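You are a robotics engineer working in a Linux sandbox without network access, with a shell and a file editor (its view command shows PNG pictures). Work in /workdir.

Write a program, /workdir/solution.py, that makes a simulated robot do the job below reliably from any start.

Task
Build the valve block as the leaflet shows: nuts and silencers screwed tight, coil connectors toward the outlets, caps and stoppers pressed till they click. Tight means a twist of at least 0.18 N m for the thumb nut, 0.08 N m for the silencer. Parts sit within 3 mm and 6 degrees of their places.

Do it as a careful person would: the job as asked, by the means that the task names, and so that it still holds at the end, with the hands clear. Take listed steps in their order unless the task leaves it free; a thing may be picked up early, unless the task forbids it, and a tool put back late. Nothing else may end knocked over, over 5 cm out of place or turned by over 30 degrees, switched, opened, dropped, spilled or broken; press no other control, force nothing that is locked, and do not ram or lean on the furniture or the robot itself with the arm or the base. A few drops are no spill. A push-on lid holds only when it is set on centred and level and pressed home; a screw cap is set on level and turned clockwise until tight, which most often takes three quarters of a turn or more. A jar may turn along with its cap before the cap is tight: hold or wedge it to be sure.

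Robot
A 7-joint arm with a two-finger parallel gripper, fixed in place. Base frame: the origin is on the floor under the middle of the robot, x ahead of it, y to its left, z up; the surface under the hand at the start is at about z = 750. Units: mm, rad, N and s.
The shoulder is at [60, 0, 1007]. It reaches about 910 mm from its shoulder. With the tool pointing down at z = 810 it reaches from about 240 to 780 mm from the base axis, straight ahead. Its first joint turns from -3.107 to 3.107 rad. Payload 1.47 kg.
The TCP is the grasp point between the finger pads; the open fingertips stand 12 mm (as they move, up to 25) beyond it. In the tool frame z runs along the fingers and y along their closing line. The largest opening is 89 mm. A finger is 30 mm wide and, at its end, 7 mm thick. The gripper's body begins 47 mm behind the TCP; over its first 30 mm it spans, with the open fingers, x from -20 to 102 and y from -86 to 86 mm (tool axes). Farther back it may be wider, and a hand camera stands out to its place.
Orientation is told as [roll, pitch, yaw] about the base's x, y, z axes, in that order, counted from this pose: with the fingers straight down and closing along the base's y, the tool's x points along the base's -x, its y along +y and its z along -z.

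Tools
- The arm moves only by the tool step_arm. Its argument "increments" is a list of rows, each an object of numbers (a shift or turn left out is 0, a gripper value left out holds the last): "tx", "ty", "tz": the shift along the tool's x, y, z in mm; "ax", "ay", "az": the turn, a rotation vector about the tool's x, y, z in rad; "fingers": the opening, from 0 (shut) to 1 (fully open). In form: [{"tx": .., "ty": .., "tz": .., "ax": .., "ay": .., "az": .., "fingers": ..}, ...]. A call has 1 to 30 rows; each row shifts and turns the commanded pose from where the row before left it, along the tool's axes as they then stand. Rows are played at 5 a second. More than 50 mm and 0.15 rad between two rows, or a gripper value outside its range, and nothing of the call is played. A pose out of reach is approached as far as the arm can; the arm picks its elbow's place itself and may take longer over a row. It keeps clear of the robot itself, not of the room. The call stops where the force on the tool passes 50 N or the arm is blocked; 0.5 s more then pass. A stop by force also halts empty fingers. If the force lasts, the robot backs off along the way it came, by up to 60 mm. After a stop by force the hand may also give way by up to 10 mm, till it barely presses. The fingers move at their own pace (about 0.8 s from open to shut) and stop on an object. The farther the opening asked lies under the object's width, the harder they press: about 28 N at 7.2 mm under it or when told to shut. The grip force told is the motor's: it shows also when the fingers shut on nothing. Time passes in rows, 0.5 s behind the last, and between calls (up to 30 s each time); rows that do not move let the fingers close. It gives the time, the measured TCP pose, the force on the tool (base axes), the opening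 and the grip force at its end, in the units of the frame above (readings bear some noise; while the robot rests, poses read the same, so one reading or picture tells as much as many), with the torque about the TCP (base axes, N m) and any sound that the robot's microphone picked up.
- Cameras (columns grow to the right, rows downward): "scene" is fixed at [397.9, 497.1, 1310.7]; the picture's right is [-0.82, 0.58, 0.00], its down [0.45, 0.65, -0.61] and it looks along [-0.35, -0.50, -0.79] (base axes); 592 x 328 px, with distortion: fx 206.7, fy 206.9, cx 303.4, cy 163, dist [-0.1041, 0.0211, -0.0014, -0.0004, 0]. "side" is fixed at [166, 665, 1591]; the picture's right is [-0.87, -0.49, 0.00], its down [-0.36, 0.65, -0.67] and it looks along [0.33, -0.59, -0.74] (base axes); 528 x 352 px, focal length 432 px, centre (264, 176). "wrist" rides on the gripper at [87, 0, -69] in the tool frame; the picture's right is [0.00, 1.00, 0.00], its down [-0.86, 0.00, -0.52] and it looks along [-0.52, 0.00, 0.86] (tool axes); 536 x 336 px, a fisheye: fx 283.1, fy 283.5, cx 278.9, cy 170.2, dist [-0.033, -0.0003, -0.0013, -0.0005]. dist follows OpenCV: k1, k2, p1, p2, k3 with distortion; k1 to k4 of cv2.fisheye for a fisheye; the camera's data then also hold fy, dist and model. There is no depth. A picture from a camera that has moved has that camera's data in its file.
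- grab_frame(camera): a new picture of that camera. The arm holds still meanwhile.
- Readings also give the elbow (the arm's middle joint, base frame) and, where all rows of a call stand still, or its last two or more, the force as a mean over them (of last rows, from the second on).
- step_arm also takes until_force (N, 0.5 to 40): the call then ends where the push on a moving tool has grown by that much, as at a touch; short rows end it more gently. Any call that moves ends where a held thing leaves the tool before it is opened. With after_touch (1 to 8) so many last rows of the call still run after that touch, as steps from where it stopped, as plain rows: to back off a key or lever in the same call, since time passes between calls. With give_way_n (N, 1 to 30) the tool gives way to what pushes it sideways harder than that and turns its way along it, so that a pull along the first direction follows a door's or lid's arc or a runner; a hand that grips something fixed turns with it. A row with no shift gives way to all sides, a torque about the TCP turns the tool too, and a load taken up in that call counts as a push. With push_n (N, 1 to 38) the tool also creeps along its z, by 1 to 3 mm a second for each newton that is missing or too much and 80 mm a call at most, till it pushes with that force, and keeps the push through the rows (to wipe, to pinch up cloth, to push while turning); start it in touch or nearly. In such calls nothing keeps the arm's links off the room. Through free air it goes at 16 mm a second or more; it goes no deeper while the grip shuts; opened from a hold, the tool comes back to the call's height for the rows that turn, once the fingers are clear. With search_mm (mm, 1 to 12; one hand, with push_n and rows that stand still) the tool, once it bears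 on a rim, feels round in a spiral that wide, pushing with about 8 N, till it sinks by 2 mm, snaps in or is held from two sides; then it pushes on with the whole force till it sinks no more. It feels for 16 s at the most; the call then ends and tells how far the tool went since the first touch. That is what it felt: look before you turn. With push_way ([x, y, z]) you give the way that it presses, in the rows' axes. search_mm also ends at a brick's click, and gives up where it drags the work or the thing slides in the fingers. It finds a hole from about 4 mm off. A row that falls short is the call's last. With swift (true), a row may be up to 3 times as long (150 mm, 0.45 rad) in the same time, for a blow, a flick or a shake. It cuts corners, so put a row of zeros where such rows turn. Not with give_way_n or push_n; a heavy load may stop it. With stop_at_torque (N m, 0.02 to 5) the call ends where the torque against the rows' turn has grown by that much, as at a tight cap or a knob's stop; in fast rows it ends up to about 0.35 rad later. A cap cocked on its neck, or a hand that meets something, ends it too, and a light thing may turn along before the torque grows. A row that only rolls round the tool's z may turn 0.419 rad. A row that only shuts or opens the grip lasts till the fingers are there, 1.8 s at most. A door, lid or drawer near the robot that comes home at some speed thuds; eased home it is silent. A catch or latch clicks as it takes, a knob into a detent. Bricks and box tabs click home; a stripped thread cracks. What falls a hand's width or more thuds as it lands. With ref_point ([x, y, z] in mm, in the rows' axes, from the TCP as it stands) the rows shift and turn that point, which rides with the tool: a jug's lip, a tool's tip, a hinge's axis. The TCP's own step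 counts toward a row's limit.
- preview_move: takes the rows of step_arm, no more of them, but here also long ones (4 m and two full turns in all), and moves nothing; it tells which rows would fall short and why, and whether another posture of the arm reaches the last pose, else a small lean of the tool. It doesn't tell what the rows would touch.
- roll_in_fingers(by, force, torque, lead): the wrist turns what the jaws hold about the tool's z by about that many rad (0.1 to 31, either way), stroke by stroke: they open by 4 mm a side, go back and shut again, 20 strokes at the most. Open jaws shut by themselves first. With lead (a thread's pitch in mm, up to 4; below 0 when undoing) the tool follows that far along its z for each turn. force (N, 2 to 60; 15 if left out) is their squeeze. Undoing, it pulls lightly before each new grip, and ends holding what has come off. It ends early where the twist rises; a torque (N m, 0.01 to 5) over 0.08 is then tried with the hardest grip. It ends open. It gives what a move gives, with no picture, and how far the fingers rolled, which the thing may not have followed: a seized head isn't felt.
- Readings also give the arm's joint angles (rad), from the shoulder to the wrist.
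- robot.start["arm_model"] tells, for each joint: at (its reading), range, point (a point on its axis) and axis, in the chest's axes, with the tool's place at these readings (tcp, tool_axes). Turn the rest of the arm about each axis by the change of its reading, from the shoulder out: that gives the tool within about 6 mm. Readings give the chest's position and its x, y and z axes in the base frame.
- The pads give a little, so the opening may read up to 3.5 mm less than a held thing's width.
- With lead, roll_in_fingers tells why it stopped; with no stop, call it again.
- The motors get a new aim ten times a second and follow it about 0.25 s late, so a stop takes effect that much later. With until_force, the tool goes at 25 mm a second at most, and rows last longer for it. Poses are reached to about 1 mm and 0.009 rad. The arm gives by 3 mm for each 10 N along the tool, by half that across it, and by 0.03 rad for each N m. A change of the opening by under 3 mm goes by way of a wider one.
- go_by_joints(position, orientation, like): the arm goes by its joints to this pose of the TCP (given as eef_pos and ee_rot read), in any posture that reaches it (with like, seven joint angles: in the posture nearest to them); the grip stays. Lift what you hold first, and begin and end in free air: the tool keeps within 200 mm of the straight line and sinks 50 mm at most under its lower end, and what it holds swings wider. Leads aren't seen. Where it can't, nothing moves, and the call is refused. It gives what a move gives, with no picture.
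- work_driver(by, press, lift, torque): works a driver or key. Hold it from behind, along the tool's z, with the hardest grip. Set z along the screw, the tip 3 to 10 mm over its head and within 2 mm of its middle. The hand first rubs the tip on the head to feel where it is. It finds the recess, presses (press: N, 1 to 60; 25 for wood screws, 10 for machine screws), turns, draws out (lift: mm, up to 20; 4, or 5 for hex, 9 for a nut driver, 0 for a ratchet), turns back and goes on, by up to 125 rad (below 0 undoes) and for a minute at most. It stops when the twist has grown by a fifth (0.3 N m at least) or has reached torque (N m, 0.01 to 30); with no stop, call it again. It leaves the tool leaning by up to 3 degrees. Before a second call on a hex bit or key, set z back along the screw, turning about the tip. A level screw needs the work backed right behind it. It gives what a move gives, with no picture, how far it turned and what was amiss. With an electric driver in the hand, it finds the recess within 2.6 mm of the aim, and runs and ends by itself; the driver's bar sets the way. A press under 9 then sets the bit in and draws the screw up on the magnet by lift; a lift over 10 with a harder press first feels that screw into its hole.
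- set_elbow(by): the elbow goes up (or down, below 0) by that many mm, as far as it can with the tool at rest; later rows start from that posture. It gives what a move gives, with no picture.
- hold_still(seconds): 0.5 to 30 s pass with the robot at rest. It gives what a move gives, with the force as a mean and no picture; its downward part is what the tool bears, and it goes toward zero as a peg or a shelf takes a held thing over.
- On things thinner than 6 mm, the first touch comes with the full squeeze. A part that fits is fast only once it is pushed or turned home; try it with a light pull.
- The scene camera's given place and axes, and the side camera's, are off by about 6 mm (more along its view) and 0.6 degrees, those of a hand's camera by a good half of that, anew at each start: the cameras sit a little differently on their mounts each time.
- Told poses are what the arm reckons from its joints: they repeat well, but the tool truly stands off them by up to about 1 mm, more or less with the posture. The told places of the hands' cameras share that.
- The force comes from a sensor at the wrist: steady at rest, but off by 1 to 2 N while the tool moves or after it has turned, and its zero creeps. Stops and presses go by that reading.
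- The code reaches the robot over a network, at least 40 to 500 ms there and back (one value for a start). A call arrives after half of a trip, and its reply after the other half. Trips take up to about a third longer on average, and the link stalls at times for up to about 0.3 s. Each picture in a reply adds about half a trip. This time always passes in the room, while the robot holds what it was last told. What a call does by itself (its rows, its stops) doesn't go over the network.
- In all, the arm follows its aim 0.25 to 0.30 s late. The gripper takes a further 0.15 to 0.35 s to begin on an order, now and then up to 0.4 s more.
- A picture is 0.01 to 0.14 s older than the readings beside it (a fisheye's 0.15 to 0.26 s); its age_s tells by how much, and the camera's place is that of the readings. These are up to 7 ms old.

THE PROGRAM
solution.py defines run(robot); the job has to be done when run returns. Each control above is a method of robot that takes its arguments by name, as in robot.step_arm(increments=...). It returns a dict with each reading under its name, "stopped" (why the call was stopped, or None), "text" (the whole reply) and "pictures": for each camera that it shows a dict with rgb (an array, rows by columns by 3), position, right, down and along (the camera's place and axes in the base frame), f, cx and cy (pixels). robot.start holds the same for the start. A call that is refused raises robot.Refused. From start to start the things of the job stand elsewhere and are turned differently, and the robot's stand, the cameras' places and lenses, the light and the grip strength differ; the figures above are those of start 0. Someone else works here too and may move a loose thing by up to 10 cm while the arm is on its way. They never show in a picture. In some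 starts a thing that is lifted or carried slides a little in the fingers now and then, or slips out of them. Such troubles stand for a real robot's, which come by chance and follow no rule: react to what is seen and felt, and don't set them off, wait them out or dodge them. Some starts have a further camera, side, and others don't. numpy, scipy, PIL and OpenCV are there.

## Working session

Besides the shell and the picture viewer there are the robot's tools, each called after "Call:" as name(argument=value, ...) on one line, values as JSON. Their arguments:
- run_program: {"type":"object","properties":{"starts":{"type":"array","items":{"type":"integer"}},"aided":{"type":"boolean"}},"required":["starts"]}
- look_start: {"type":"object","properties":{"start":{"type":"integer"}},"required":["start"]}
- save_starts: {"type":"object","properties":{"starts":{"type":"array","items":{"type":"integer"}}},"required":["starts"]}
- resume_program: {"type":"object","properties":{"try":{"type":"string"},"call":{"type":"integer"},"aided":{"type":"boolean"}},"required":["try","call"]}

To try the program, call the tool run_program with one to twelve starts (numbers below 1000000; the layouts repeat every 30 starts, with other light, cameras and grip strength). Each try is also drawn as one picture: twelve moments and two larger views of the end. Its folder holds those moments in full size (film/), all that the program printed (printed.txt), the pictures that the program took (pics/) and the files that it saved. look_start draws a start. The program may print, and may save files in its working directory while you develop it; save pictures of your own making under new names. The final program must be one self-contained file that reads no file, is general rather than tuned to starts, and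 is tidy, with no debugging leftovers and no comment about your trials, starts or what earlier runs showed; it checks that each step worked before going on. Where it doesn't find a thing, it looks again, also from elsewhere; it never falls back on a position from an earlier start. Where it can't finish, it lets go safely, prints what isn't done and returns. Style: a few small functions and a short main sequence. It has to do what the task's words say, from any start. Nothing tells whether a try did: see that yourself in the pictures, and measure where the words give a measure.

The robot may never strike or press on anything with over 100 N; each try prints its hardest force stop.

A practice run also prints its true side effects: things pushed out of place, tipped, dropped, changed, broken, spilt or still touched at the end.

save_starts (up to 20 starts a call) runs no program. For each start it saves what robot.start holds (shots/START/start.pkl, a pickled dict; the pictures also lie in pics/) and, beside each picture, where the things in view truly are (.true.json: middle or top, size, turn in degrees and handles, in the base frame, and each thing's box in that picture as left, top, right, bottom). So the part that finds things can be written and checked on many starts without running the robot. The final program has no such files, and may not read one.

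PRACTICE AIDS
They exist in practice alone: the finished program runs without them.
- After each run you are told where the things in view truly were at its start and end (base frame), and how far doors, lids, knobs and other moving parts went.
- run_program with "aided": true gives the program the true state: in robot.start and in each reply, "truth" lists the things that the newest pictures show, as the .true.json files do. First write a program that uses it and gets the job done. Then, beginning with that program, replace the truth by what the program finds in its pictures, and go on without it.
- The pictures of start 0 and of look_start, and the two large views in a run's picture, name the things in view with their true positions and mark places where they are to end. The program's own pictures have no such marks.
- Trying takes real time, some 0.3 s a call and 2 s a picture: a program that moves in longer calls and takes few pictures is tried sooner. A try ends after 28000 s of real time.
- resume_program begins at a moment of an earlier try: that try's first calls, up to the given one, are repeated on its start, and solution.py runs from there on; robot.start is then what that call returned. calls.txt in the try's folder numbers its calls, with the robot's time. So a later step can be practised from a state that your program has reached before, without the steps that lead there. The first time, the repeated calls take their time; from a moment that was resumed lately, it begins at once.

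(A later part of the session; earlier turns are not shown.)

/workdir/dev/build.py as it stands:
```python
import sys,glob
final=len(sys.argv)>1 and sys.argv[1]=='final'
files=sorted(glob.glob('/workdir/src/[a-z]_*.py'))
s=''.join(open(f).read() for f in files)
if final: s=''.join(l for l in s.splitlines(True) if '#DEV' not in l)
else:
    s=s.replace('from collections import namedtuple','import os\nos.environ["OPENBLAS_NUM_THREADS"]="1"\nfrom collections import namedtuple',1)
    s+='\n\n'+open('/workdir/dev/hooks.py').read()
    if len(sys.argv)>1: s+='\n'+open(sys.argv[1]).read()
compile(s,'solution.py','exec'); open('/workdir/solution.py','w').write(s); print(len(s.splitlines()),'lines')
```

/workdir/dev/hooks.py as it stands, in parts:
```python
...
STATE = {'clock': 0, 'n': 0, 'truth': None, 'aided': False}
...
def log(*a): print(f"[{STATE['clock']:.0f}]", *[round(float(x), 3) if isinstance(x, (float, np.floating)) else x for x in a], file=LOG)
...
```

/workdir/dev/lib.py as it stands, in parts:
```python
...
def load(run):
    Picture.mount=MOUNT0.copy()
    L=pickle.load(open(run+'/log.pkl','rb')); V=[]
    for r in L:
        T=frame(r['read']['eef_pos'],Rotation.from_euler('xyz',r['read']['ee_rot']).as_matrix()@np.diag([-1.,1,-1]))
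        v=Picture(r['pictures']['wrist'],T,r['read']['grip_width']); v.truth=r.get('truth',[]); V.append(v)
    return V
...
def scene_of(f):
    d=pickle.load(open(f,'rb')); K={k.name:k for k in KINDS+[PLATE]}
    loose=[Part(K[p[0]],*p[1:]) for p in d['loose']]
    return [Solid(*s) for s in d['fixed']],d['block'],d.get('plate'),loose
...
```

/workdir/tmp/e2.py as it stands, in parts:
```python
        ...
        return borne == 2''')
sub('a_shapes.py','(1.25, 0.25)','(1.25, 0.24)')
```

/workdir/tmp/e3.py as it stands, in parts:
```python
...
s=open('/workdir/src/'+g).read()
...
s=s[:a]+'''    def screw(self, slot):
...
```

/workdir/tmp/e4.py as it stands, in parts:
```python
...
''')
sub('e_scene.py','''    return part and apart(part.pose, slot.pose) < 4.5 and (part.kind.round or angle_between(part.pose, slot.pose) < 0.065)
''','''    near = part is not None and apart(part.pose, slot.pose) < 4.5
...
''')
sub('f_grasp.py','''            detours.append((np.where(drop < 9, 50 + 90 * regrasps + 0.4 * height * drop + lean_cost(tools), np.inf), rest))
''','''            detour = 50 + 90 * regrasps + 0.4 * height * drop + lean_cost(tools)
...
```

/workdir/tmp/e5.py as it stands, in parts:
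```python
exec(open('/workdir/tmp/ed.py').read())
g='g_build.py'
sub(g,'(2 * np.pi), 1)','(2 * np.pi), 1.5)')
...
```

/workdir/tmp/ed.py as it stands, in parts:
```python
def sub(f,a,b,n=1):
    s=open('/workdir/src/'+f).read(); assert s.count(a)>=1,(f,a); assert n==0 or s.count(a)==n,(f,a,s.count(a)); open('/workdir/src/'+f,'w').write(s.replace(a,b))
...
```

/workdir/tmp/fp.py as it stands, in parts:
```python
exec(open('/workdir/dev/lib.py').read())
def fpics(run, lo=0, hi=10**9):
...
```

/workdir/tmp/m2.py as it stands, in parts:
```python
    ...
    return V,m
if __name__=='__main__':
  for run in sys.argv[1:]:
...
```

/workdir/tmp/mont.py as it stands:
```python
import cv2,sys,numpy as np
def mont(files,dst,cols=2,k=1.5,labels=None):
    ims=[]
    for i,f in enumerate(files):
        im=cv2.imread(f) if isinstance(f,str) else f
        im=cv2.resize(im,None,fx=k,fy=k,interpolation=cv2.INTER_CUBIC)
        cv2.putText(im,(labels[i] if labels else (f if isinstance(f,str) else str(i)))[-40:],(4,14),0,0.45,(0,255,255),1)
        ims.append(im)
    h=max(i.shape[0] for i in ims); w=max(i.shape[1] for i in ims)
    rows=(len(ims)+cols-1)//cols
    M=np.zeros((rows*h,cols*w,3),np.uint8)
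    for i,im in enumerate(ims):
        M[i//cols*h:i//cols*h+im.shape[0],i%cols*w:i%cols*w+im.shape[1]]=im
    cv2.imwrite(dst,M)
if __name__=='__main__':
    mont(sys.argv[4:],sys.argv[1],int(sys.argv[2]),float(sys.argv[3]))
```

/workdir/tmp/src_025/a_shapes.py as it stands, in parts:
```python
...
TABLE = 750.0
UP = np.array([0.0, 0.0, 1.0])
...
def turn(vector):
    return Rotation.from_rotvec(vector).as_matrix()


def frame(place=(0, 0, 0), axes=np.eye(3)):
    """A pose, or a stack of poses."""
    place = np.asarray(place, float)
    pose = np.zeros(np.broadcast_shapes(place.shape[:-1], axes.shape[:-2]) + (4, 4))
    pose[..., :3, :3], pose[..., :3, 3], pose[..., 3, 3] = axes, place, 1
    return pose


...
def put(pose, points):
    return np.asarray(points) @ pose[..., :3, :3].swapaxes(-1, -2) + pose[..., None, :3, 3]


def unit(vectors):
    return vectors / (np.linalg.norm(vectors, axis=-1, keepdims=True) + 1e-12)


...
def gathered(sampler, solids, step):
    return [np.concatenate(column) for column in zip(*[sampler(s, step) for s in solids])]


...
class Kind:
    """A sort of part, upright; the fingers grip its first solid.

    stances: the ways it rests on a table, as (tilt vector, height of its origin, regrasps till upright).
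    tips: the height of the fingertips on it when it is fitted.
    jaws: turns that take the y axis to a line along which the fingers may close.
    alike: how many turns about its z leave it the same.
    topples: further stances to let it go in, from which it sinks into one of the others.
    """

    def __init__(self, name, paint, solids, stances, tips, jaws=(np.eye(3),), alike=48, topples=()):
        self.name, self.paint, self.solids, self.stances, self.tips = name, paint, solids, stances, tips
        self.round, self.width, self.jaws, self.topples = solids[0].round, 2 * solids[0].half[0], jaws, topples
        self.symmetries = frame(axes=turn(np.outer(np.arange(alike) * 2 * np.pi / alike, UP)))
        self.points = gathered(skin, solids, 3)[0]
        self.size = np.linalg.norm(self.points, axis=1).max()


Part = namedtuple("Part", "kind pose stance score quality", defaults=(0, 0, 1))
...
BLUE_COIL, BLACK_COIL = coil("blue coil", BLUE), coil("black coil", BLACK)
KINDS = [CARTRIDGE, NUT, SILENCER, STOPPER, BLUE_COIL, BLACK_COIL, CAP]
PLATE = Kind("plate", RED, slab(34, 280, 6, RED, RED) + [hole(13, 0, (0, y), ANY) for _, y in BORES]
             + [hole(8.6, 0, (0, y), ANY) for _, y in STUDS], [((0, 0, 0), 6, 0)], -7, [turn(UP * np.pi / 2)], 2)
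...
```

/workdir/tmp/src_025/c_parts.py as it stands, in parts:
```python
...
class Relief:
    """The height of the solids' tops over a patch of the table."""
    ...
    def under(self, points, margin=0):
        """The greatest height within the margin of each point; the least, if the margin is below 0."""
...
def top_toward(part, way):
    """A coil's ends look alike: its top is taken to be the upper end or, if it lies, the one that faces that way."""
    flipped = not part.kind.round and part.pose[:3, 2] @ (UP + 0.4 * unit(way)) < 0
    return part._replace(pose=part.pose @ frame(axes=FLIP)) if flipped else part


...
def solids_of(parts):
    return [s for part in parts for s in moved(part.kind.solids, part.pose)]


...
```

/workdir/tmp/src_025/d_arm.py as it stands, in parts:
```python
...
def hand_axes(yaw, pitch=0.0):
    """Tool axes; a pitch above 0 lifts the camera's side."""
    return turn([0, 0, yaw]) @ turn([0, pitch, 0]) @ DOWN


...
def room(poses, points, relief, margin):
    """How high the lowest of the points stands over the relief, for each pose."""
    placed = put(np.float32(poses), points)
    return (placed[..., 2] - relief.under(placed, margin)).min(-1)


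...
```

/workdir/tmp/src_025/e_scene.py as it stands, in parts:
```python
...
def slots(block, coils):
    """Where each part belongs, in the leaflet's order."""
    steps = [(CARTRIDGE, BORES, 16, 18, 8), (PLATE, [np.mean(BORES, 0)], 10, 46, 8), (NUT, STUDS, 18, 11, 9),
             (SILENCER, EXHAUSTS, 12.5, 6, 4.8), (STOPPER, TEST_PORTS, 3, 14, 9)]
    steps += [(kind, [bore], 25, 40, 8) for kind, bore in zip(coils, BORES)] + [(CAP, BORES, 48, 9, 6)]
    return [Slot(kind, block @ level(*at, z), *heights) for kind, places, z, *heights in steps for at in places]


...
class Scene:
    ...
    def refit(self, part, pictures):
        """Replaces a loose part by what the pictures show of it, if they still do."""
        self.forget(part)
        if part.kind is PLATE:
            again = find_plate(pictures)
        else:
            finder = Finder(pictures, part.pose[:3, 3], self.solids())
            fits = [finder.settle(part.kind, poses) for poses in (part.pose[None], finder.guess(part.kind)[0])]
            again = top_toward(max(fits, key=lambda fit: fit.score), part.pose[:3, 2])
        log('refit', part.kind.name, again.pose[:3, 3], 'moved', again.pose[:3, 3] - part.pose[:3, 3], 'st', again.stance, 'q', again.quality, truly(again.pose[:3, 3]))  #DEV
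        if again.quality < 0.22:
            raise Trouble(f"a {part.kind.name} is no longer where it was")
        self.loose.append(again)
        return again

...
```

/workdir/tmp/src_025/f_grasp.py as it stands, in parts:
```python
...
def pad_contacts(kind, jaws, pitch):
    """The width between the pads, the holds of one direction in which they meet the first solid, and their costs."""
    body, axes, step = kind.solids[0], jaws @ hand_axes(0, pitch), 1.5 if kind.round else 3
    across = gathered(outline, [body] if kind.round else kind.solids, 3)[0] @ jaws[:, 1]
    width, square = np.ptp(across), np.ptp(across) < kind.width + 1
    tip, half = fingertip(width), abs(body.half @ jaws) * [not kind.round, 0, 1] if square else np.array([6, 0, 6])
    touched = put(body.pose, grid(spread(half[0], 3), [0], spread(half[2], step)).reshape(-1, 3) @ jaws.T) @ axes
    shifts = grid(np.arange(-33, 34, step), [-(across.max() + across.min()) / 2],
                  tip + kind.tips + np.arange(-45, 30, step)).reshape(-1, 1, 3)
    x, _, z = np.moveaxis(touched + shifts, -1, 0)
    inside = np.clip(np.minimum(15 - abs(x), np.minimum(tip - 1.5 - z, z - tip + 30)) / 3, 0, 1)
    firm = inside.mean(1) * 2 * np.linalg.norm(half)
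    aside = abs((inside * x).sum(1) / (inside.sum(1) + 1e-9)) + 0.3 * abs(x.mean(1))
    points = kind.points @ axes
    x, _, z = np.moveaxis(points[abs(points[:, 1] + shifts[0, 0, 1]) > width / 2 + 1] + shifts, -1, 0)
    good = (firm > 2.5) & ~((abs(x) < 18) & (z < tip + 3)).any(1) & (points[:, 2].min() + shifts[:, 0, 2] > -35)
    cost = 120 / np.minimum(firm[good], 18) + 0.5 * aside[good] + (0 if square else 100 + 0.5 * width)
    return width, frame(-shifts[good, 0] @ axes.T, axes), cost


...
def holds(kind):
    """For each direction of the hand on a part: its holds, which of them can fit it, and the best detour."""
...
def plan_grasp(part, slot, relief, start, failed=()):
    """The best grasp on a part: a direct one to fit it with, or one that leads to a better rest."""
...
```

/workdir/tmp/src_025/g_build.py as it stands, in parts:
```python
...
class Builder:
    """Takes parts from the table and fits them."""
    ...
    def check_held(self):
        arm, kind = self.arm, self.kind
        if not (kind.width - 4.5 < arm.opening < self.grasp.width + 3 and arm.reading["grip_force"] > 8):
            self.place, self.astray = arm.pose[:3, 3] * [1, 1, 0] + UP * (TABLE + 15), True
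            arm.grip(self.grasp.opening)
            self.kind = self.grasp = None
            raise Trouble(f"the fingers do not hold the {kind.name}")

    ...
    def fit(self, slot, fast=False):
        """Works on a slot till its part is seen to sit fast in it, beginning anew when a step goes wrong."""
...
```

View /workdir/tmp/m221.png

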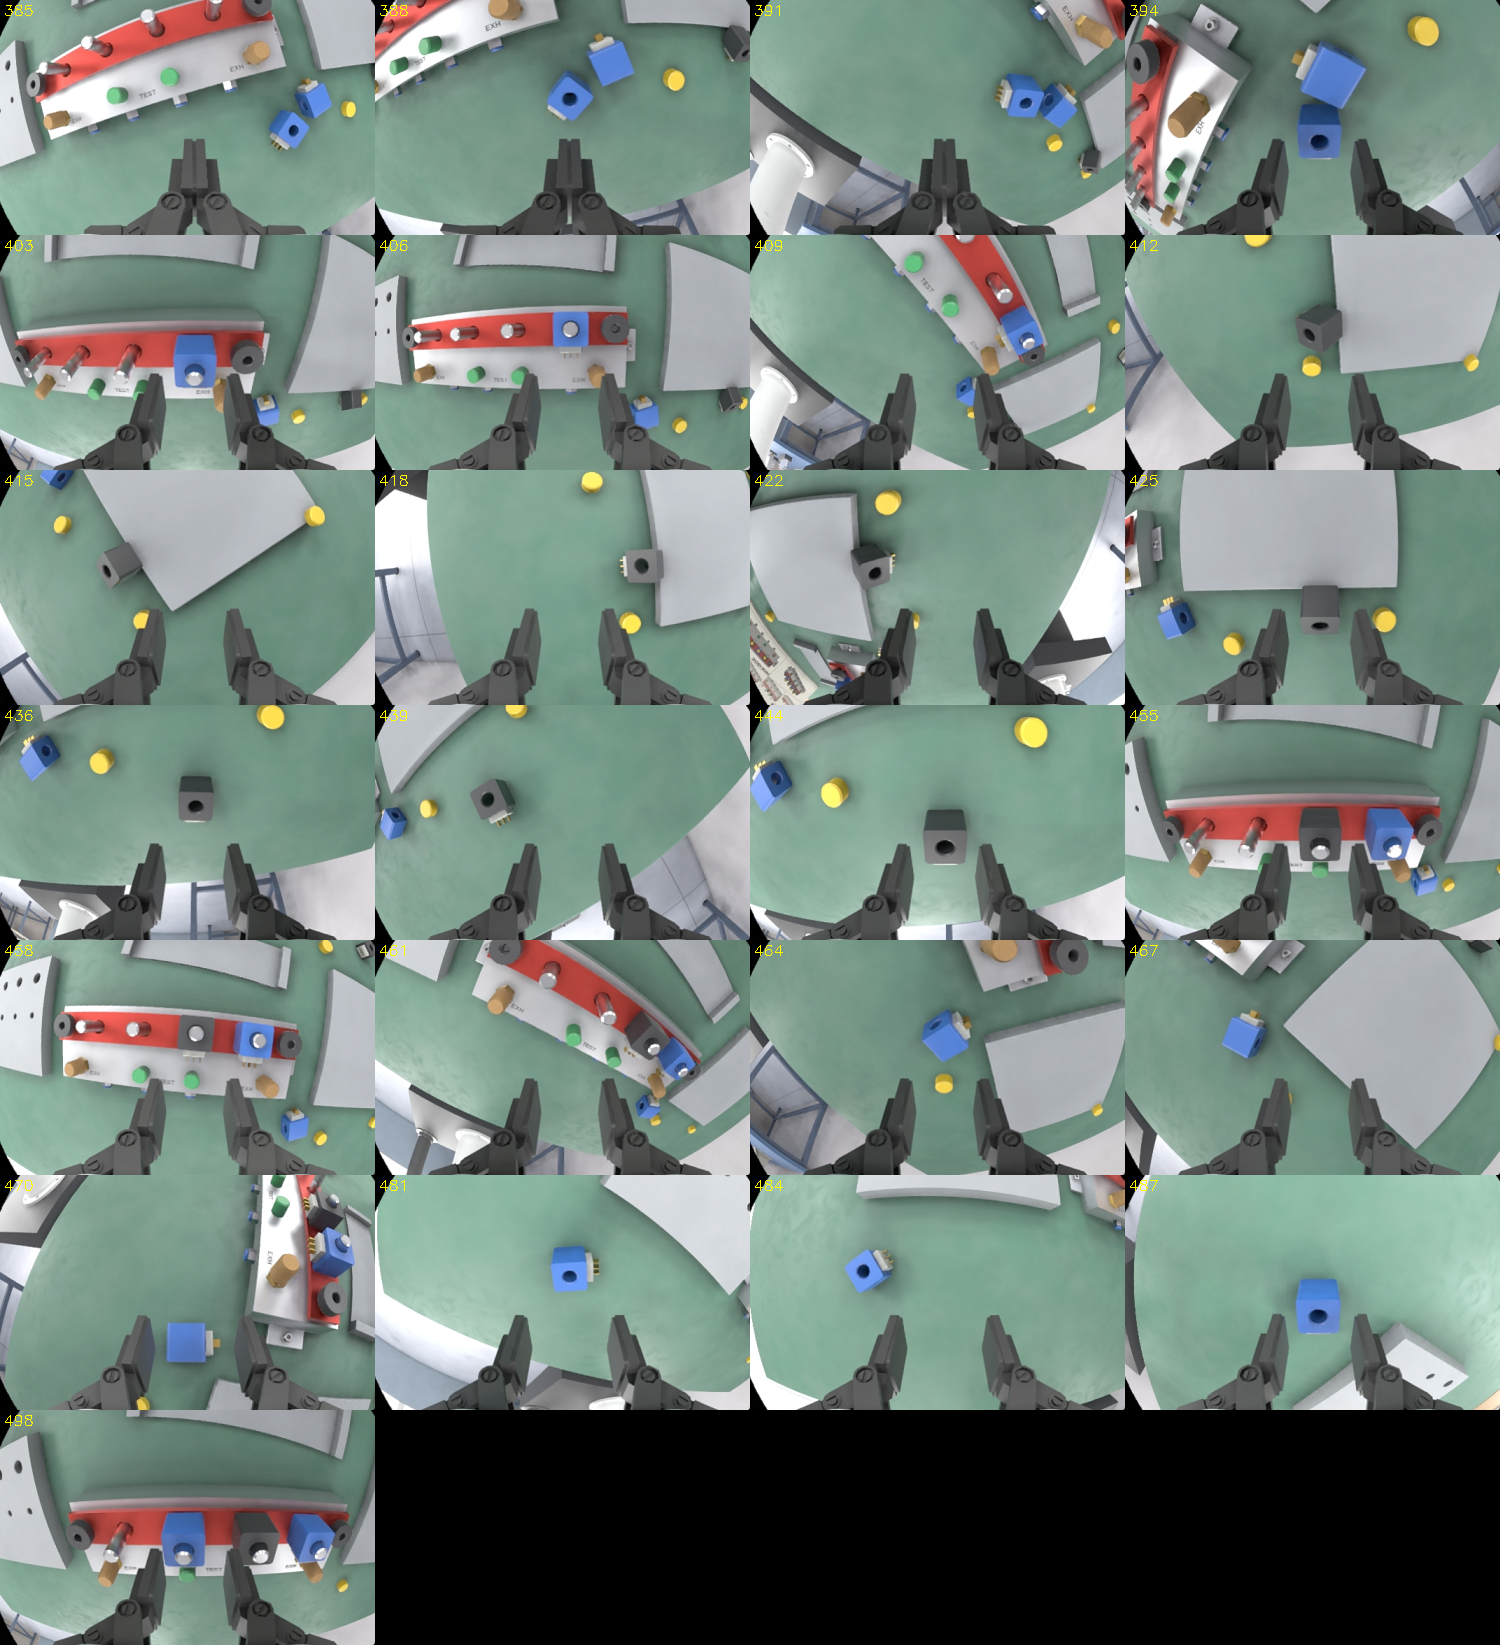

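```bash
cd /workdir && cp -r src tmp/src_026 && cat tmp/ed.py && ls runs/0*_start*/now.pkl | sed 's/runs.//; s/.now.pkl//' | tr '\n' ' ' && cat > tmp/mc.py <<'E'
exec(open('/workdir/dev/lib.py').read())
import collections
def cases(run, n, seed):
    rng=np.random.default_rng(seed)
    fixed,block,_,loose=scene_of(run+'/s0.pkl')
    S=slots(block,[BLACK_COIL,BLUE_COIL]*2)
    out=[]
    while len(out)<n:
        k=rng.integers(len(S)); slot=S[k]
        if slot.kind is PLATE: continue
        kind=slot.kind
        solids=fixed+solids_of([Part(s.kind,s.pose) for s in S[:k]])
        relief=Relief(solids,block[:3,3],(330,520),1)
        st=rng.choice([0,1,1,1,2]) if kind.round else rng.integers(4)
        tilt,h,_=kind.stances[st]
        place=block[:3,3]+[rng.uniform(-130,130),rng.uniform(-330,330),0]
        floor=float(relief.under(place)); 
        if floor>TABLE+33: continue
        place[2]=floor+h
        yaw=rng.uniform(-np.pi,np.pi)
        pose=frame(place,turn(UP*yaw)@turn(tilt))
        if room(pose,kind.points,relief,0)<-1.2: continue
        if (relief.under(put(pose,kind.points),0)>floor-1).mean()<0.7: continue
        # slide it till it touches something
        d=turn(UP*yaw)[:,1]*rng.choice([-1,1]) if (kind.round and st==1) else turn(UP*rng.uniform(-np.pi,np.pi))[:,0]
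        hit=False
        for i in range(40):
            nxt=frame(d)@pose
            if room(nxt,kind.points,relief,0)<-1.2: hit=True; break
            pose=nxt
        if not hit or relief.under(pose[:3,3])<floor-1: continue
        if kind.round and st==1 and rng.random()<0.5:
            # line it up with the wall
            for i in range(60):
                opts=[frame(pose[:3,3]+0.4*d,turn(UP*a)@pose[:3,:3]) for a in (0,0.03,-0.03)]
                ok=[o for o in opts if room(o,kind.points,relief,0)>-1.2]
                if not ok: break
                pose=ok[0]
        pose=frame(-d*rng.uniform(0,2))@pose
        out.append((Part(kind,pose,st),slot,solids,block))
    return out
if __name__=='__main__':
    tot=collections.Counter(); bad=collections.Counter(); t0=time.time()
    for run in sys.argv[1:]:
        for part,slot,solids,block in cases(run,60,1):
            t=time.time()
            g=plan_grasp(part,slot.pose,Relief(solids,part.pose[:3,3],330,1),frame([500,0,950],hand_axes(0)))
            key=(part.kind.name.split()[-1],part.stance); tot[key]+=1
            if g.hold is None:
                bad[key]+=1; print(run[-8:],key,put(np.linalg.inv(block),[part.pose[:3,3]])[0].round(),part.pose[:3,2],round(time.time()-t,1))
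    print({k:(bad[k],tot[k]) for k in sorted(tot)},sum(bad.values()),sum(tot.values()),time.time()-t0)
E
timeout 550 python3 tmp/mc.py runs/023_start169 runs/019_start131 runs/023_start174
```

```text
def sub(f,a,b,n=1):
    s=open('/workdir/src/'+f).read(); assert s.count(a)>=1,(f,a); assert n==0 or s.count(a)==n,(f,a,s.count(a)); open('/workdir/src/'+f,'w').write(s.replace(a,b))
def between_(f,a,b,new):
    s=open('/workdir/src/'+f).read(); i=s.index(a); j=s.index(b,i) if b else len(s); open('/workdir/src/'+f,'w').write(s[:i]+new+s[j:])
015_start5 016_start0 016_start10 016_start14 016_start17 016_start21 016_start26 016_start27 016_start5 017_start120 017_start122 017_start123 017_start127 017_start129 017_start130 017_start131 017_start134 017_start136 017_start140 017_start145 017_start146 019_start130 019_start131 019_start136 019_start140 019_start151 019_start154 019_start156 019_start158 019_start162 019_start163 019_start168 023_start136 023_start165 023_start166 023_start169 023_start172 023_start173 023_start174 023_start178 023_start179 023_start183 024_start136 024_start185 025_start185 025_start201 start169 ('silencer', np.int64(1)) [ 59. -36. -23.] [-0.25 -0.97 -0.02] 6.6
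start169 ('cap', np.int64(1)) [-33. 155. -22.] [-0.99 -0.17  0.04] 4.4
start169 ('cap', np.int64(1)) [ -68. -313.  -22.] [-0.45 -0.89  0.04] 5.1
start169 ('cartridge', np.int64(2)) [-52.   8.   2.] [ 0. -0. -1.] 1.3
start169 ('cartridge', np.int64(1)) [-71. 324. -22.] [ 0.15  0.98 -0.13] 4.6
start169 ('silencer', np.int64(1)) [ -9. -57.   9.] [ 0.26  0.97 -0.02] 7.9
start169 ('cap', np.int64(1)) [ -13. -123.   10.] [0.89 0.45 0.04] 8.4
start169 ('stopper', np.int64(1)) [ 35. 212. -24.] [-0.91  0.41  0.  ] 5.7
start169 ('cap', np.int64(1)) [  57. -101.  -22.] [-0.04 -1.    0.04] 9.2
start169 ('cartridge', np.int64(1)) [ 56.  -1. -22.] [-0.13 -0.98 -0.13] 5.2
start169 ('stopper', np.int64(1)) [ 55. 142. -24.] [ 0.23 -0.97  0.  ] 6.5
start169 ('cartridge', np.int64(1)) [ 57. -88. -22.] [-0.11 -0.99 -0.13] 6.1
start169 ('stopper', np.int64(1)) [-67.  38. -24.] [0.17 0.99 0.  ] 6.6
start131 ('stopper', np.int64(1)) [-55. 185. -24.] [ 1.   -0.02  0.  ] 6.3
start131 ('cartridge', np.int64(1)) [ 72. 183. -22.] [ 0.98  0.13 -0.13] 3.4
start131 ('cartridge', np.int64(2)) [-52.   8.   2.] [ 0. -0. -1.] 1.5
start131 ('cartridge', np.int64(1)) [-67. 323. -22.] [ 0.15  0.98 -0.13] 4.5
start131 ('silencer', np.int64(1)) [-10. -57.   9.] [ 0.26  0.97 -0.02] 7.5
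start131 ('cap', np.int64(1)) [-71.  25. -22.] [-0.3   0.95  0.04] 8.4
start131 ('cap', np.int64(1)) [ 58. -46. -22.] [ 0.18 -0.98  0.04] 5.4
start131 ('cap', np.int64(1)) [ 58. -88. -22.] [ 0.29 -0.95  0.04] 5.3
start131 ('cap', np.int64(1)) [ 48. 181. -22.] [-0.88 -0.47  0.04] 4.4
start131 ('stopper', np.int64(1)) [-65. 221. -24.] [-0.31  0.95  0.  ] 10.8
start131 ('cap', np.int64(1)) [-60.  -6. -22.] [ 0.55 -0.84  0.04] 5.4
start131 ('cap', np.int64(1)) [ 58. 110. -22.] [0.5  0.87 0.04] 5.4
start131 ('silencer', np.int64(1)) [-7. 11.  9.] [-0.   -1.   -0.02] 7.7
start131 ('silencer', np.int64(1)) [ 127. -154.  -23.] [ 0.95  0.32 -0.02] 4.3
start131 ('stopper', np.int64(1)) [ -82. -316.  -24.] [0.49 0.87 0.  ] 6.4
start174 ('silencer', np.int64(1)) [ 59. -36. -23.] [-0.25 -0.97 -0.02] 10.0
start174 ('cap', np.int64(1)) [-33. 155. -22.] [-0.99 -0.17  0.04] 4.8
start174 ('cap', np.int64(1)) [  38. -155.  -22.] [ 0.81 -0.59  0.04] 5.4
start174 ('cap', np.int64(1)) [-57. 139. -22.] [-0.21 -0.98  0.04] 5.6
start174 ('nut', np.int64(1)) [-71. 324. -18.] [0.15 0.99 0.  ] 5.7
start174 ('silencer', np.int64(1)) [-10. -57.   9.] [ 0.26  0.97 -0.02] 7.1
start174 ('cap', np.int64(1)) [ 58. -46. -22.] [ 0.18 -0.98  0.04] 5.0
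start174 ('cap', np.int64(1)) [ 58. -88. -22.] [ 0.29 -0.95  0.04] 5.2
start174 ('cap', np.int64(1)) [ 48. 181. -22.] [-0.88 -0.47  0.04] 3.9
start174 ('stopper', np.int64(1)) [-65. 221. -24.] [-0.31  0.95  0.  ] 6.8
start174 ('cap', np.int64(1)) [-57. 114. -22.] [-0.68 -0.73  0.04] 6.8
start174 ('cap', np.int64(1)) [-60.  -6. -22.] [ 0.55 -0.84  0.04] 6.0
start174 ('stopper', np.int64(1)) [ 55. 142. -24.] [ 0.23 -0.97  0.  ] 6.7
start174 ('cap', np.int64(1)) [ -58. -123.  -22.] [0.62 0.78 0.04] 5.1
start174 ('cartridge', np.int64(1)) [ 59.  58. -22.] [-0.18 -0.98 -0.13] 4.9
{('cap', np.int64(0)): (0, 5), ('cap', np.int64(1)): (19, 31), ('cap', np.int64(2)): (0, 7), ('cartridge', np.int64(0)): (0, 8), ('cartridge', np.int64(1)): (6, 18), ('cartridge', np.int64(2)): (2, 15), ('coil', np.int64(0)): (0, 9), ('coil', np.int64(1)): (0, 6), ('coil', np.int64(2)): (0, 9), ('coil', np.int64(3)): (0, 6), ('nut', np.int64(0)): (0, 3), ('nut', np.int64(1)): (1, 5), ('nut', np.int64(2)): (0, 5), ('silencer', np.int64(0)): (0, 6), ('silencer', np.int64(1)): (7, 14), ('silencer', np.int64(2)): (0, 3), ('stopper', np.int64(0)): (0, 4), ('stopper', np.int64(1)): (8, 22), ('stopper', np.int64(2)): (0, 4)} 43 180 546.1547453403473
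```

```bash
cd /workdir && python3 - <<'E'
exec(open('/workdir/tmp/ed.py').read())
sub('a_shapes.py','''        self.round, self.width, self.jaws, self.topples = solids[0].round, 2 * solids[0].half[0], jaws, topples
''','''        self.round, self.width, self.topples = solids[0].round, 2 * solids[0].half[0], topples
        self.jaws = jaws or [np.eye(3), turn(stances[1][0]).T @ turn(UP * np.pi / 2)]
''')
sub('a_shapes.py','jaws=(np.eye(3),), alike','jaws=None, alike')
sub('a_shapes.py','''    jaws: turns that take the y axis to a line along which the fingers may close.
''','''    jaws: turns that take the y axis to a line along which the fingers may close; on a round part they close
        across it or, as it lies, from end to end.
''')
sub('f_grasp.py','''    across = gathered(outline, [body] if kind.round else kind.solids, 3)[0] @ jaws[:, 1]
    width, square = np.ptp(across), np.ptp(across) < kind.width + 1
''','''    across = gathered(outline, [body] if kind.round and jaws[2, 1] == 0 else kind.solids, 3)[0] @ jaws[:, 1]
    width, square = np.ptp(across), abs(np.ptp(across) - kind.width) < 1
''')
sub('g_build.py','''        if not (kind.width - 4.5 < arm.opening < self.grasp.width + 3 and arm.reading["grip_force"] > 8):''',
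'''        least, most = min(kind.width, self.grasp.width) - 4.5, self.grasp.width + 3
        if not (least < arm.opening < most and arm.reading["grip_force"] > 8):''')
sub('e_scene.py','''            again = top_toward(max(fits, key=lambda fit: fit.score), part.pose[:3, 2])
''','''            outward = unit((part.pose - self.tray)[:3, 3])
            again = top_toward(max(fits, key=lambda fit: fit.score), part.pose[:3, 2] + 0.3 * outward)
''')
E
cat > tmp/x.py <<'E'
exec(open('/workdir/dev/lib.py').read())
for k in KINDS+[PLATE]:
    t0=time.time(); T=holds(k)
    import collections
    print(k.name,len(T),round(time.time()-t0,1),dict(collections.Counter(round(t.width,1) for t in T)), {round(t.width,1):round(min((u.cost+u.detour).min() for u in T if u.width==t.width)) for t in T})
E
python3 tmp/x.py; (timeout 570 python3 tmp/mc.py runs/023_start169 > tmp/o1 &  timeout 570 python3 tmp/mc.py runs/019_start131 >tmp/o2; wait); cat tmp/o1 tmp/o2 | sed 's/np.int64//g'
```

```text
cartridge 44 0.6 {np.float64(12.0): 31, np.float64(69.1): 13} {np.float64(12.0): 57, np.float64(69.1): 282}
thumb nut 62 0.5 {np.float64(27.4): 36, np.float64(16.0): 26} {np.float64(27.4): 61, np.float64(16.0): 255}
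silencer 49 0.3 {np.float64(18.0): 36, np.float64(37.3): 13} {np.float64(18.0): 57, np.float64(37.3): 267}
stopper 62 0.3 {np.float64(16.0): 36, np.float64(34.0): 26} {np.float64(16.0): 57, np.float64(34.0): 266}
blue coil 506 1.5 {np.float64(30.0): 106, np.float64(45.2): 52, np.float64(40.1): 156, np.float64(43.2): 104, np.float64(42.4): 26, np.float64(42.0): 62} {np.float64(30.0): 147, np.float64(45.2): 180, np.float64(40.1): 357, np.float64(43.2): 359, np.float64(42.4): 268, np.float64(42.0): 178}
black coil 506 1.8 {np.float64(30.0): 106, np.float64(45.2): 52, np.float64(40.1): 156, np.float64(43.2): 104, np.float64(42.4): 26, np.float64(42.0): 62} {np.float64(30.0): 147, np.float64(45.2): 180, np.float64(40.1): 357, np.float64(43.2): 359, np.float64(42.4): 268, np.float64(42.0): 178}
cap 49 0.3 {np.float64(21.0): 36, np.float64(14.8): 13} {np.float64(21.0): 63, np.float64(14.8): 255}
plate 7 0.2 {np.float64(34.0): 7} {np.float64(34.0): 62}
start169 ('cartridge', (2)) [-52.   8.   2.] [ 0. -0. -1.] 1.4
start169 ('cap', (1)) [  57. -101.  -22.] [-0.04 -1.    0.04] 6.0
start169 ('stopper', (1)) [ 55. 142. -24.] [ 0.23 -0.97  0.  ] 6.3
{('cap', (1)): (1, 6), ('cap', (2)): (0, 3), ('cartridge', (0)): (0, 3), ('cartridge', (1)): (0, 8), ('cartridge', (2)): (1, 5), ('coil', (0)): (0, 3), ('coil', (1)): (0, 4), ('coil', (2)): (0, 4), ('coil', (3)): (0, 2), ('nut', (0)): (0, 1), ('nut', (1)): (0, 2), ('nut', (2)): (0, 2), ('silencer', (0)): (0, 1), ('silencer', (1)): (0, 3), ('stopper', (1)): (1, 11), ('stopper', (2)): (0, 2)} 3 60 178.24076914787292
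start131 ('cartridge', (2)) [-52.   8.   2.] [ 0. -0. -1.] 1.6
start131 ('cap', (1)) [-60.  -6. -22.] [ 0.55 -0.84  0.04] 6.4
start131 ('silencer', (1)) [-7. 11.  9.] [-0.   -1.   -0.02] 8.2
{('cap', (0)): (0, 2), ('cap', (1)): (1, 13), ('cap', (2)): (0, 1), ('cartridge', (0)): (0, 3), ('cartridge', (1)): (0, 7), ('cartridge', (2)): (1, 4), ('coil', (0)): (0, 4), ('coil', (1)): (0, 2), ('coil', (2)): (0, 1), ('coil', (3)): (0, 3), ('nut', (1)): (0, 1), ('nut', (2)): (0, 3), ('silencer', (0)): (0, 2), ('silencer', (1)): (1, 5), ('silencer', (2)): (0, 1), ('stopper', (0)): (0, 1), ('stopper', (1)): (0, 7)} 3 60 181.72015118598938
```

```bash
cd /workdir && python3 - <<'E'
import json,glob,collections
for s in range(30):
    seen={}
    for f in glob.glob(f'/workdir/shots/{s}/pics/*.true.json'):
        for t in json.load(open(f))['things']:
            if 60<t['tilt']<120 and t['name'] not in('solenoid coil',): seen[tuple(t['centre'])]=t['name'].split()[-1]
    print(s,dict(collections.Counter(seen.values())))
E
cat > tmp/force_e2e.py <<'E'
_plan_grasp, _holds, FORCED = plan_grasp, holds, {}
_take = Builder.take
def take(self, part, slot):
    global holds
    if part.kind.round and part.stance == 1 and FORCED.get(part.kind.name, 0) < 2 and STATE['aided']:
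        FORCED[part.kind.name] = FORCED.get(part.kind.name, 0) + 1
        holds = lambda kind: [t for t in _holds(kind) if abs(t.width - kind.width) > 1]
        log('FORCED end to end', part.kind.name)
    try:
        _take(self, part, slot)
    finally:
        holds = _holds
Builder.take = take
E
python3 dev/build.py tmp/force_e2e.py
```

```text
0 {'silencer': 1}
1 {}
2 {}
3 {'cap': 1}
4 {}
5 {}
6 {}
7 {}
8 {}
9 {}
10 {}
11 {}
12 {'silencer': 1}
13 {}
14 {'cartridge': 1}
15 {}
16 {'cap': 1}
17 {}
18 {'cartridge': 2, 'stopper': 1}
19 {}
20 {'cartridge': 1, 'cap': 1}
21 {}
22 {}
23 {'cap': 1}
24 {}
25 {'silencer': 1}
26 {}
27 {}
28 {}
29 {}
1666 lines
```

Call:
run_program(starts=[211,48,50,42], aided=true)

```text
start 211: the program ran to its end; ended at 1397 s after 672 calls; force stops 0; side effects: none; picture: runs/027_start211/film.png
truly, at the start (base frame, mm): valve cartridge middle [713.0, 239.0, 784.0], turned 47.0 degrees; solenoid coil middle [585.0, -163.0, 778.0], turned -72.0 degrees; valve cartridge middle [551.0, 469.0, 784.0], turned -35.0 degrees; solenoid coil middle [722.0, -283.0, 765.0], turned -44.0 degrees; valve cartridge middle [628.0, 497.0, 784.0], turned -125.0 degrees; solenoid coil middle [489.0, -449.0, 765.0], turned 127.0 degrees; valve cartridge middle [431.0, 230.0, 784.0], turned -131.0 degrees; solenoid coil middle [584.0, -436.0, 765.0], turned -107.0 degrees; retaining plate middle [660.0, 0.0, 769.0], turned -90.0 degrees; coil cap middle [459.0, -281.0, 757.0], turned 59.0 degrees; coil cap middle [550.0, -279.0, 773.0], turned -112.0 degrees; coil cap middle [605.0, -32.0, 757.0], turned -162.0 degrees; coil cap middle [427.0, -207.0, 757.0], turned -80.0 degrees; thumb nut middle [536.0, 312.0, 782.0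], turned 7.0 degrees; silencer middle [730.0, 114.0, 768.0], turned -140.0 degrees; test port stopper middle [429.0, 147.0, 767.0], turned 95.0 degrees
truly, at the end (base frame, mm): valve cartridge middle [566.0, -27.0, 798.0], turned -57.0 degrees; solenoid coil middle [560.0, -27.0, 807.0], turned -90.0 degrees; valve cartridge middle [566.0, 27.0, 798.0], turned -99.0 degrees; solenoid coil middle [560.0, -81.0, 807.0], turned -90.0 degrees; valve cartridge middle [566.0, 81.0, 798.0], turned 141.0 degrees; solenoid coil middle [561.0, 81.0, 807.0], turned -90.0 degrees; valve cartridge middle [566.0, -81.0, 798.0], turned 109.0 degrees; solenoid coil middle [560.0, 27.0, 807.0], turned -90.0 degrees; retaining plate middle [567.0, 0.0, 789.0], turned -90.0 degrees; coil cap middle [566.0, 81.0, 830.0], turned 74.0 degrees; coil cap middle [566.0, 27.0, 830.0], turned -21.0 degrees; coil cap middle [566.0, -81.0, 830.0], turned -170.0 degrees; coil cap middle [566.0, -27.0, 830.0], turned -99.0 degrees; thumb nut middle [566.0, 124.0, 800.0], turned -129.0 degrees; silencer middle [518.0, 108.0, 795.0], turned -64.0 degrees; test port stopper middle [518.0, -27.0, 785.0], turned -160.0 degrees
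The valve block is built.

start 48: the program ran to its end; ended at 1992 s after 881 calls; force stops 0; side effects: none; picture: runs/027_start48/film.png
truly, at the start (base frame, mm): valve cartridge middle [360.0, 373.0, 784.0], turned -171.0 degrees; solenoid coil middle [605.0, -445.0, 765.0], turned 153.0 degrees; valve cartridge middle [703.0, 224.0, 784.0], turned 133.0 degrees; solenoid coil middle [607.0, -236.0, 781.0], turned 156.0 degrees; valve cartridge middle [455.0, 154.0, 760.0], turned -81.0 degrees; solenoid coil middle [606.0, -153.0, 765.0], turned -132.0 degrees; valve cartridge middle [627.0, 159.0, 760.0], turned -82.0 degrees; solenoid coil middle [447.0, -200.0, 765.0], turned -170.0 degrees; retaining plate middle [660.0, -5.0, 769.0], turned -89.0 degrees; coil cap middle [422.0, -106.0, 757.0], turned -38.0 degrees; coil cap middle [433.0, -312.0, 757.0], turned -38.0 degrees; coil cap middle [666.0, -193.0, 773.0], turned 106.0 degrees; coil cap middle [639.0, -334.0, 773.0], turned -114.0 degrees; thumb nut middle [522.0, 246.0, 782.0], turned -76.0 degrees; silencer middle [698.0, 373.0, 768.0], turned -131.0 degrees; test port stopper middle [682.0, 176.0, 758.0], turned 64.0 degrees
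truly, at the end (base frame, mm): valve cartridge middle [566.0, 81.0, 798.0], turned 174.0 degrees; solenoid coil middle [561.0, 81.0, 807.0], turned -90.0 degrees; valve cartridge middle [566.0, 27.0, 798.0], turned 88.0 degrees; solenoid coil middle [560.0, -81.0, 807.0], turned -90.0 degrees; valve cartridge middle [566.0, -27.0, 798.0], turned -101.0 degrees; solenoid coil middle [560.0, -27.0, 807.0], turned -90.0 degrees; valve cartridge middle [566.0, -81.0, 798.0], turned 8.0 degrees; solenoid coil middle [560.0, 27.0, 807.0], turned -90.0 degrees; retaining plate middle [567.0, 0.0, 789.0], turned -90.0 degrees; coil cap middle [566.0, -27.0, 830.0], turned -46.0 degrees; coil cap middle [566.0, 27.0, 830.0], turned -2.0 degrees; coil cap middle [566.0, -81.0, 830.0], turned 46.0 degrees; coil cap middle [566.0, 81.0, 830.0], turned -60.0 degrees; thumb nut middle [566.0, -124.0, 800.0], turned 111.0 degrees; silencer middle [518.0, 108.0, 795.0], turned -82.0 degrees; test port stopper middle [518.0, -27.0, 785.0], turned 60.0 degrees
The valve block is built.

start 50: the program ran to its end; ended at 2105 s after 1104 calls; force stops 0; side effects: none; picture: runs/027_start50/film.png
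truly, at the start (base frame, mm): valve cartridge middle [345.0, 113.0, 784.0], turned 155.0 degrees; solenoid coil middle [721.0, -284.0, 765.0], turned 48.0 degrees; valve cartridge middle [594.0, 420.0, 784.0], turned -78.0 degrees; solenoid coil middle [572.0, -224.0, 767.0], turned 46.0 degrees; valve cartridge middle [727.0, 68.0, 784.0], turned -178.0 degrees; solenoid coil middle [558.0, -501.0, 765.0], turned 119.0 degrees; valve cartridge middle [763.0, 176.0, 760.0], turned 119.0 degrees; solenoid coil middle [544.0, -433.0, 781.0], turned 68.0 degrees; retaining plate middle [651.0, -50.0, 769.0], turned -89.0 degrees; coil cap middle [674.0, -473.0, 760.0], turned 12.0 degrees; coil cap middle [438.0, -40.0, 757.0], turned 136.0 degrees; coil cap middle [428.0, -435.0, 757.0], turned -72.0 degrees; coil cap middle [747.0, -420.0, 757.0], turned -26.0 degrees; thumb nut middle [560.0, 328.0, 782.0], turned -110.0 degrees; silencer middle [427.0, 107.0, 768.0], turned 21.0 degrees; test port stopper middle [679.0, 136.0, 777.0], turned 52.0 degrees
truly, at the end (base frame, mm): valve cartridge middle [566.0, -77.0, 798.0], turned 130.0 degrees; solenoid coil middle [560.0, -77.0, 807.0], turned -90.0 degrees; valve cartridge middle [566.0, -23.0, 798.0], turned -55.0 degrees; solenoid coil middle [560.0, -131.0, 807.0], turned -90.0 degrees; valve cartridge middle [566.0, -131.0, 798.0], turned 107.0 degrees; solenoid coil middle [560.0, 31.0, 807.0], turned -90.0 degrees; valve cartridge middle [566.0, 31.0, 798.0], turned -144.0 degrees; solenoid coil middle [561.0, -23.0, 807.0], turned -90.0 degrees; retaining plate middle [566.0, -50.0, 789.0], turned -90.0 degrees; coil cap middle [450.0, 271.0, 757.0], turned 44.0 degrees; coil cap middle [566.0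, -131.0, 830.0], turned 121.0 degrees; coil cap middle [566.0, -77.0, 830.0], turned -35.0 degrees; coil cap middle [566.0, -23.0, 830.0], turned -6.0 degrees; thumb nut middle [566.0, 74.0, 800.0], turned 74.0 degrees; silencer middle [518.0, -158.0, 795.0], turned 118.0 degrees; test port stopper middle [518.0, -77.0, 785.0], turned 94.0 degrees
Not done, because the camera cannot be brought to a place. Left to fit: cap.

start 42: the program ran to its end; ended at 1628 s after 807 calls; force stops 0; side effects: none; picture: runs/027_start42/film.png
truly, at the start (base frame, mm): valve cartridge middle [454.0, 56.0, 784.0], turned -91.0 degrees; solenoid coil middle [555.0, -285.0, 781.0], turned -146.0 degrees; valve cartridge middle [762.0, 136.0, 784.0], turned -180.0 degrees; solenoid coil middle [668.0, -500.0, 765.0], turned 24.0 degrees; valve cartridge middle [428.0, 349.0, 784.0], turned 24.0 degrees; solenoid coil middle [734.0, -225.0, 767.0], turned 26.0 degrees; valve cartridge middle [836.0, 194.0, 784.0], turned 103.0 degrees; solenoid coil middle [558.0, -357.0, 781.0], turned 39.0 degrees; retaining plate middle [710.0, -50.0, 769.0], turned -90.0 degrees; coil cap middle [654.0, -51.0, 757.0], turned 142.0 degrees; coil cap middle [784.0, -204.0, 757.0], turned 169.0 degrees; coil cap middle [521.0, -189.0, 757.0], turned -160.0 degrees; coil cap middle [632.0, -205.0, 757.0], turned 70.0 degrees; thumb nut middle [572.0, 285.0, 782.0], turned -90.0 degrees; silencer middle [661.0, 45.0, 759.0], turned 89.0 degrees; test port stopper middle [750.0, 264.0, 767.0], turned -39.0 degrees
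truly, at the end (base frame, mm): valve cartridge middle [616.0, -131.0, 798.0], turned 134.0 degrees; solenoid coil middle [610.0, 31.0, 807.0], turned -90.0 degrees; valve cartridge middle [616.0, -77.0, 798.0], turned 120.0 degrees; solenoid coil middle [611.0, -23.0, 807.0], turned -90.0 degrees; valve cartridge middle [616.0, 31.0, 798.0], turned -96.0 degrees; solenoid coil middle [610.0, -77.0, 807.0], turned -90.0 degrees; valve cartridge middle [616.0, -23.0, 798.0], turned 76.0 degrees; solenoid coil middle [610.0, -131.0, 807.0], turned -90.0 degrees; retaining plate middle [616.0, -50.0, 789.0], turned -90.0 degrees; coil cap middle [616.0, -77.0, 830.0], turned 134.0 degrees; coil cap middle [616.0, 31.0, 830.0], turned -157.0 degrees; coil cap middle [616.0, -23.0, 830.0], turned -137.0 degrees; coil cap middle [616.0, -131.0, 830.0], turned 132.0 degrees; thumb nut middle [616.0, 74.0, 800.0], turned 103.0 degrees; silencer middle [568.0, 58.0, 795.0], turned 4.0 degrees; test port stopper middle [568.0, -23.0, 785.0], turned -5.0 degrees
The valve block is built.
```

```bash
cd /workdir && for s in 211 48 42 50; do echo "== $s"; grep -v '^   \.' runs/027_start$s/log.txt | grep -A7 -E "FORCED" | grep -E "FORCED|grasp|gripped|hold|rest|set down|refit|TROUBLE" | cut -c1-190; echo -- ; grep TROUBLE runs/027_start$s/log.txt | cut -c1-100; done
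```

```text
== 211
--
[1281] TROUBLE a cap was moved
== 48
[94] FORCED end to end cartridge
[94] grasp cartridge cost 300.888 w 69.086 75.086 direct False lean 0.0 stretch 512.886 wind 1.895
[105] gripped 68.5 off [0.51 0.51 0.71]
[107] rest [ 370.   -381.02  760.4 ] lean 0.0 drop 0.0 stretch 414.872 wind 0.487
[116] hold cartridge true off [ 0.38  1.03 -0.5 ] tilt 98
[121] set down [-0.02 -0.29  0.2 ]
[141] refit cartridge [ 369.73 -380.8   760.4 ] moved [-0.27  0.23  0.  ] st 1 q 0.503 TRUE cartridge [370.0, -381.0, 760.0] y-68.0 t98
[141] FORCED end to end cartridge
[141] grasp cartridge cost 283.988 w 69.086 81.086 direct False lean 0.0 stretch 414.912 wind 0.492
[152] gripped 68.5 off [ 0.24 -0.59  0.81]
[153] rest [ 370.   -381.02  760.4 ] lean 0.0 drop 0.0 stretch 415.824 wind 0.486
[158] hold cartridge true off [-0.45 -0.83 -0.3 ] tilt 97
[163] set down [ 0.15 -0.35  0.2 ]
[183] refit cartridge [ 370.63 -381.28  760.4 ] moved [ 0.63 -0.26  0.  ] st 1 q 0.506 TRUE cartridge [371.0, -382.0, 760.0] y-67.0 t98
[1170] FORCED end to end stopper
[1170] grasp stopper cost 291.906 w 34.0 43.0 direct False lean -2.5 stretch 554.299 wind 2.276
[1179] gripped 34.0 off [-0.44 -0.25 -0.52]
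[1181] rest [410.   332.99 758.  ] lean 20.0 drop 0.0 stretch 396.111 wind 1.514
[1189] hold stopper true off [0.48 0.41 0.74] tilt 90
[1195] set down [-0.34  0.74 -0.05]
[1213] refit stopper [408.9  333.54 758.  ] moved [-1.1   0.55  0.  ] st 1 q 0.425 TRUE t stopper [410.0, 334.0, 758.0] y146.0 t90
[1213] FORCED end to end stopper
[1213] grasp stopper cost 270.617 w 34.0 46.0 direct False lean 0.0 stretch 407.071 wind 1.364
[1224] gripped 34.0 off [ 0.5  -0.04  0.34]
[1225] rest [410.   332.99 758.  ] lean 0.0 drop 0.0 stretch 407.597 wind 1.349
[1230] hold stopper true off [-0.   -0.12  0.9 ] tilt 90
[1235] set down [ 0.14  0.55 -0.6 ]
[1255] refit stopper [408.97 334.33 758.  ] moved [-1.03  1.33  0.  ] st 1 q 0.466 TRUE t stopper [409.0, 334.0, 758.0] y146.0 t90
--
[1474] TROUBLE the fingers met something on their way to a black coil
== 42
[697] FORCED end to end silencer
[697] TROUBLE the hand cannot get to a silencer
[732] refit silencer [661.24  45.16 759.2 ] moved [0.18 0.16 0.  ] st 1 q 0.482 TRUE silencer [661.0, 45.0, 759.0] y89.0 t91
[732] FORCED end to end silencer
[732] TROUBLE the hand cannot get to a silencer
[757] refit silencer [483.68 228.49 768.5 ] moved [ 0.15 -0.79  0.  ] st 0 q 0.53 TRUE none
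[757] grasp silencer cost 8.3 w 18.0 30.0 direct True lean -0.0 stretch 406.741 wind 1.673
[764] gripped 18.0 off [ 0.02 -0.39  0.37]
[770] hold silencer true off [ 47.52  27.44 -32.1 ] tilt 0
--
[298] TROUBLE a thumb nut was moved
[697] TROUBLE the hand cannot get to a silencer
[732] TROUBLE the hand cannot get to a silencer
== 50
[180] FORCED end to end cartridge
[180] TROUBLE the hand cannot get to a cartridge
[217] refit cartridge [763.39 175.8  760.4 ] moved [0.19 0.11 0.  ] st 1 q 0.51 TRUE cartridge [763.0, 176.0, 760.0] y119.0 t98
[217] FORCED end to end cartridge
[217] TROUBLE the hand cannot get to a cartridge
[249] refit cartridge [593.42 420.05 784.  ] moved [-0.16  0.18  0.  ] st 0 q 0.542 TRUE cartridge [594.0, 420.0, 784.0] y-78.0 t0
[249] grasp cartridge cost 7.237 w 12.0 24.0 direct True lean 0.0 stretch 605.735 wind 1.19
[257] gripped 11.9 off [ 0.38  0.25 -0.48]
[263] hold cartridge true off [-0.23  0.    0.3 ] tilt 0
[1659] FORCED end to end cap
[1659] grasp cap cost 327.169 w 14.836 18.836 direct False lean -42.481 stretch 615.024 wind 1.99
[1674] gripped 14.0 off [ 0.19 -0.36  0.11]
[1675] rest [ 410.   -329.02  760.4 ] lean -20.0 drop 0.0 stretch 361.887 wind 2.034
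[1681] hold cap true off [-0.21  0.2  -0.49] tilt 89
[1686] set down [0.37 0.72 0.29]
[1704] refit cap [ 404.91 -329.22  760.4 ] moved [-5.09 -0.19  0.  ] st 1 q 0.663 TRUE coil cap [405.0, -329.0, 760.0] y11.0 t90
[1704] FORCED end to end cap
[1704] grasp cap cost 261.043 w 14.836 26.836 direct False lean 0.0 stretch 401.279 wind 2.201
[1716] gripped 14.0 off [-0.51 -0.18 -0.07]
[1717] rest [ 410.   -329.02  760.4 ] lean -0.0 drop 0.0 stretch 404.519 wind 2.19
[1721] hold cap true off [0.18 0.26 0.1 ] tilt 90
[1726] set down [ 0.43 -0.57 -0.3 ]
[1744] refit cap [ 410.31 -329.19  760.4 ] moved [ 0.31 -0.16  0.  ] st 1 q 0.655 TRUE coil cap [410.0, -329.0, 760.0] y11.0 t90
--
[180] TROUBLE the hand cannot get to a cartridge
[217] TROUBLE the hand cannot get to a cartridge
[963] TROUBLE the fingers do not hold the silencer
[1792] TROUBLE the camera cannot be brought to a place
[1821] TROUBLE the camera cannot be brought to a place
[1849] TROUBLE the camera cannot be brought to a place
[1877] TROUBLE the camera cannot be brought to a place
[1906] TROUBLE the camera cannot be brought to a place
[1934] TROUBLE the camera cannot be brought to a place
[1962] TROUBLE the camera cannot be brought to a place
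[1990] TROUBLE the camera cannot be brought to a place
[2018] TROUBLE the camera cannot be brought to a place
[2047] TROUBLE the camera cannot be brought to a place
[2076] TROUBLE the camera cannot be brought to a place
[2104] TROUBLE the camera cannot be brought to a place
```

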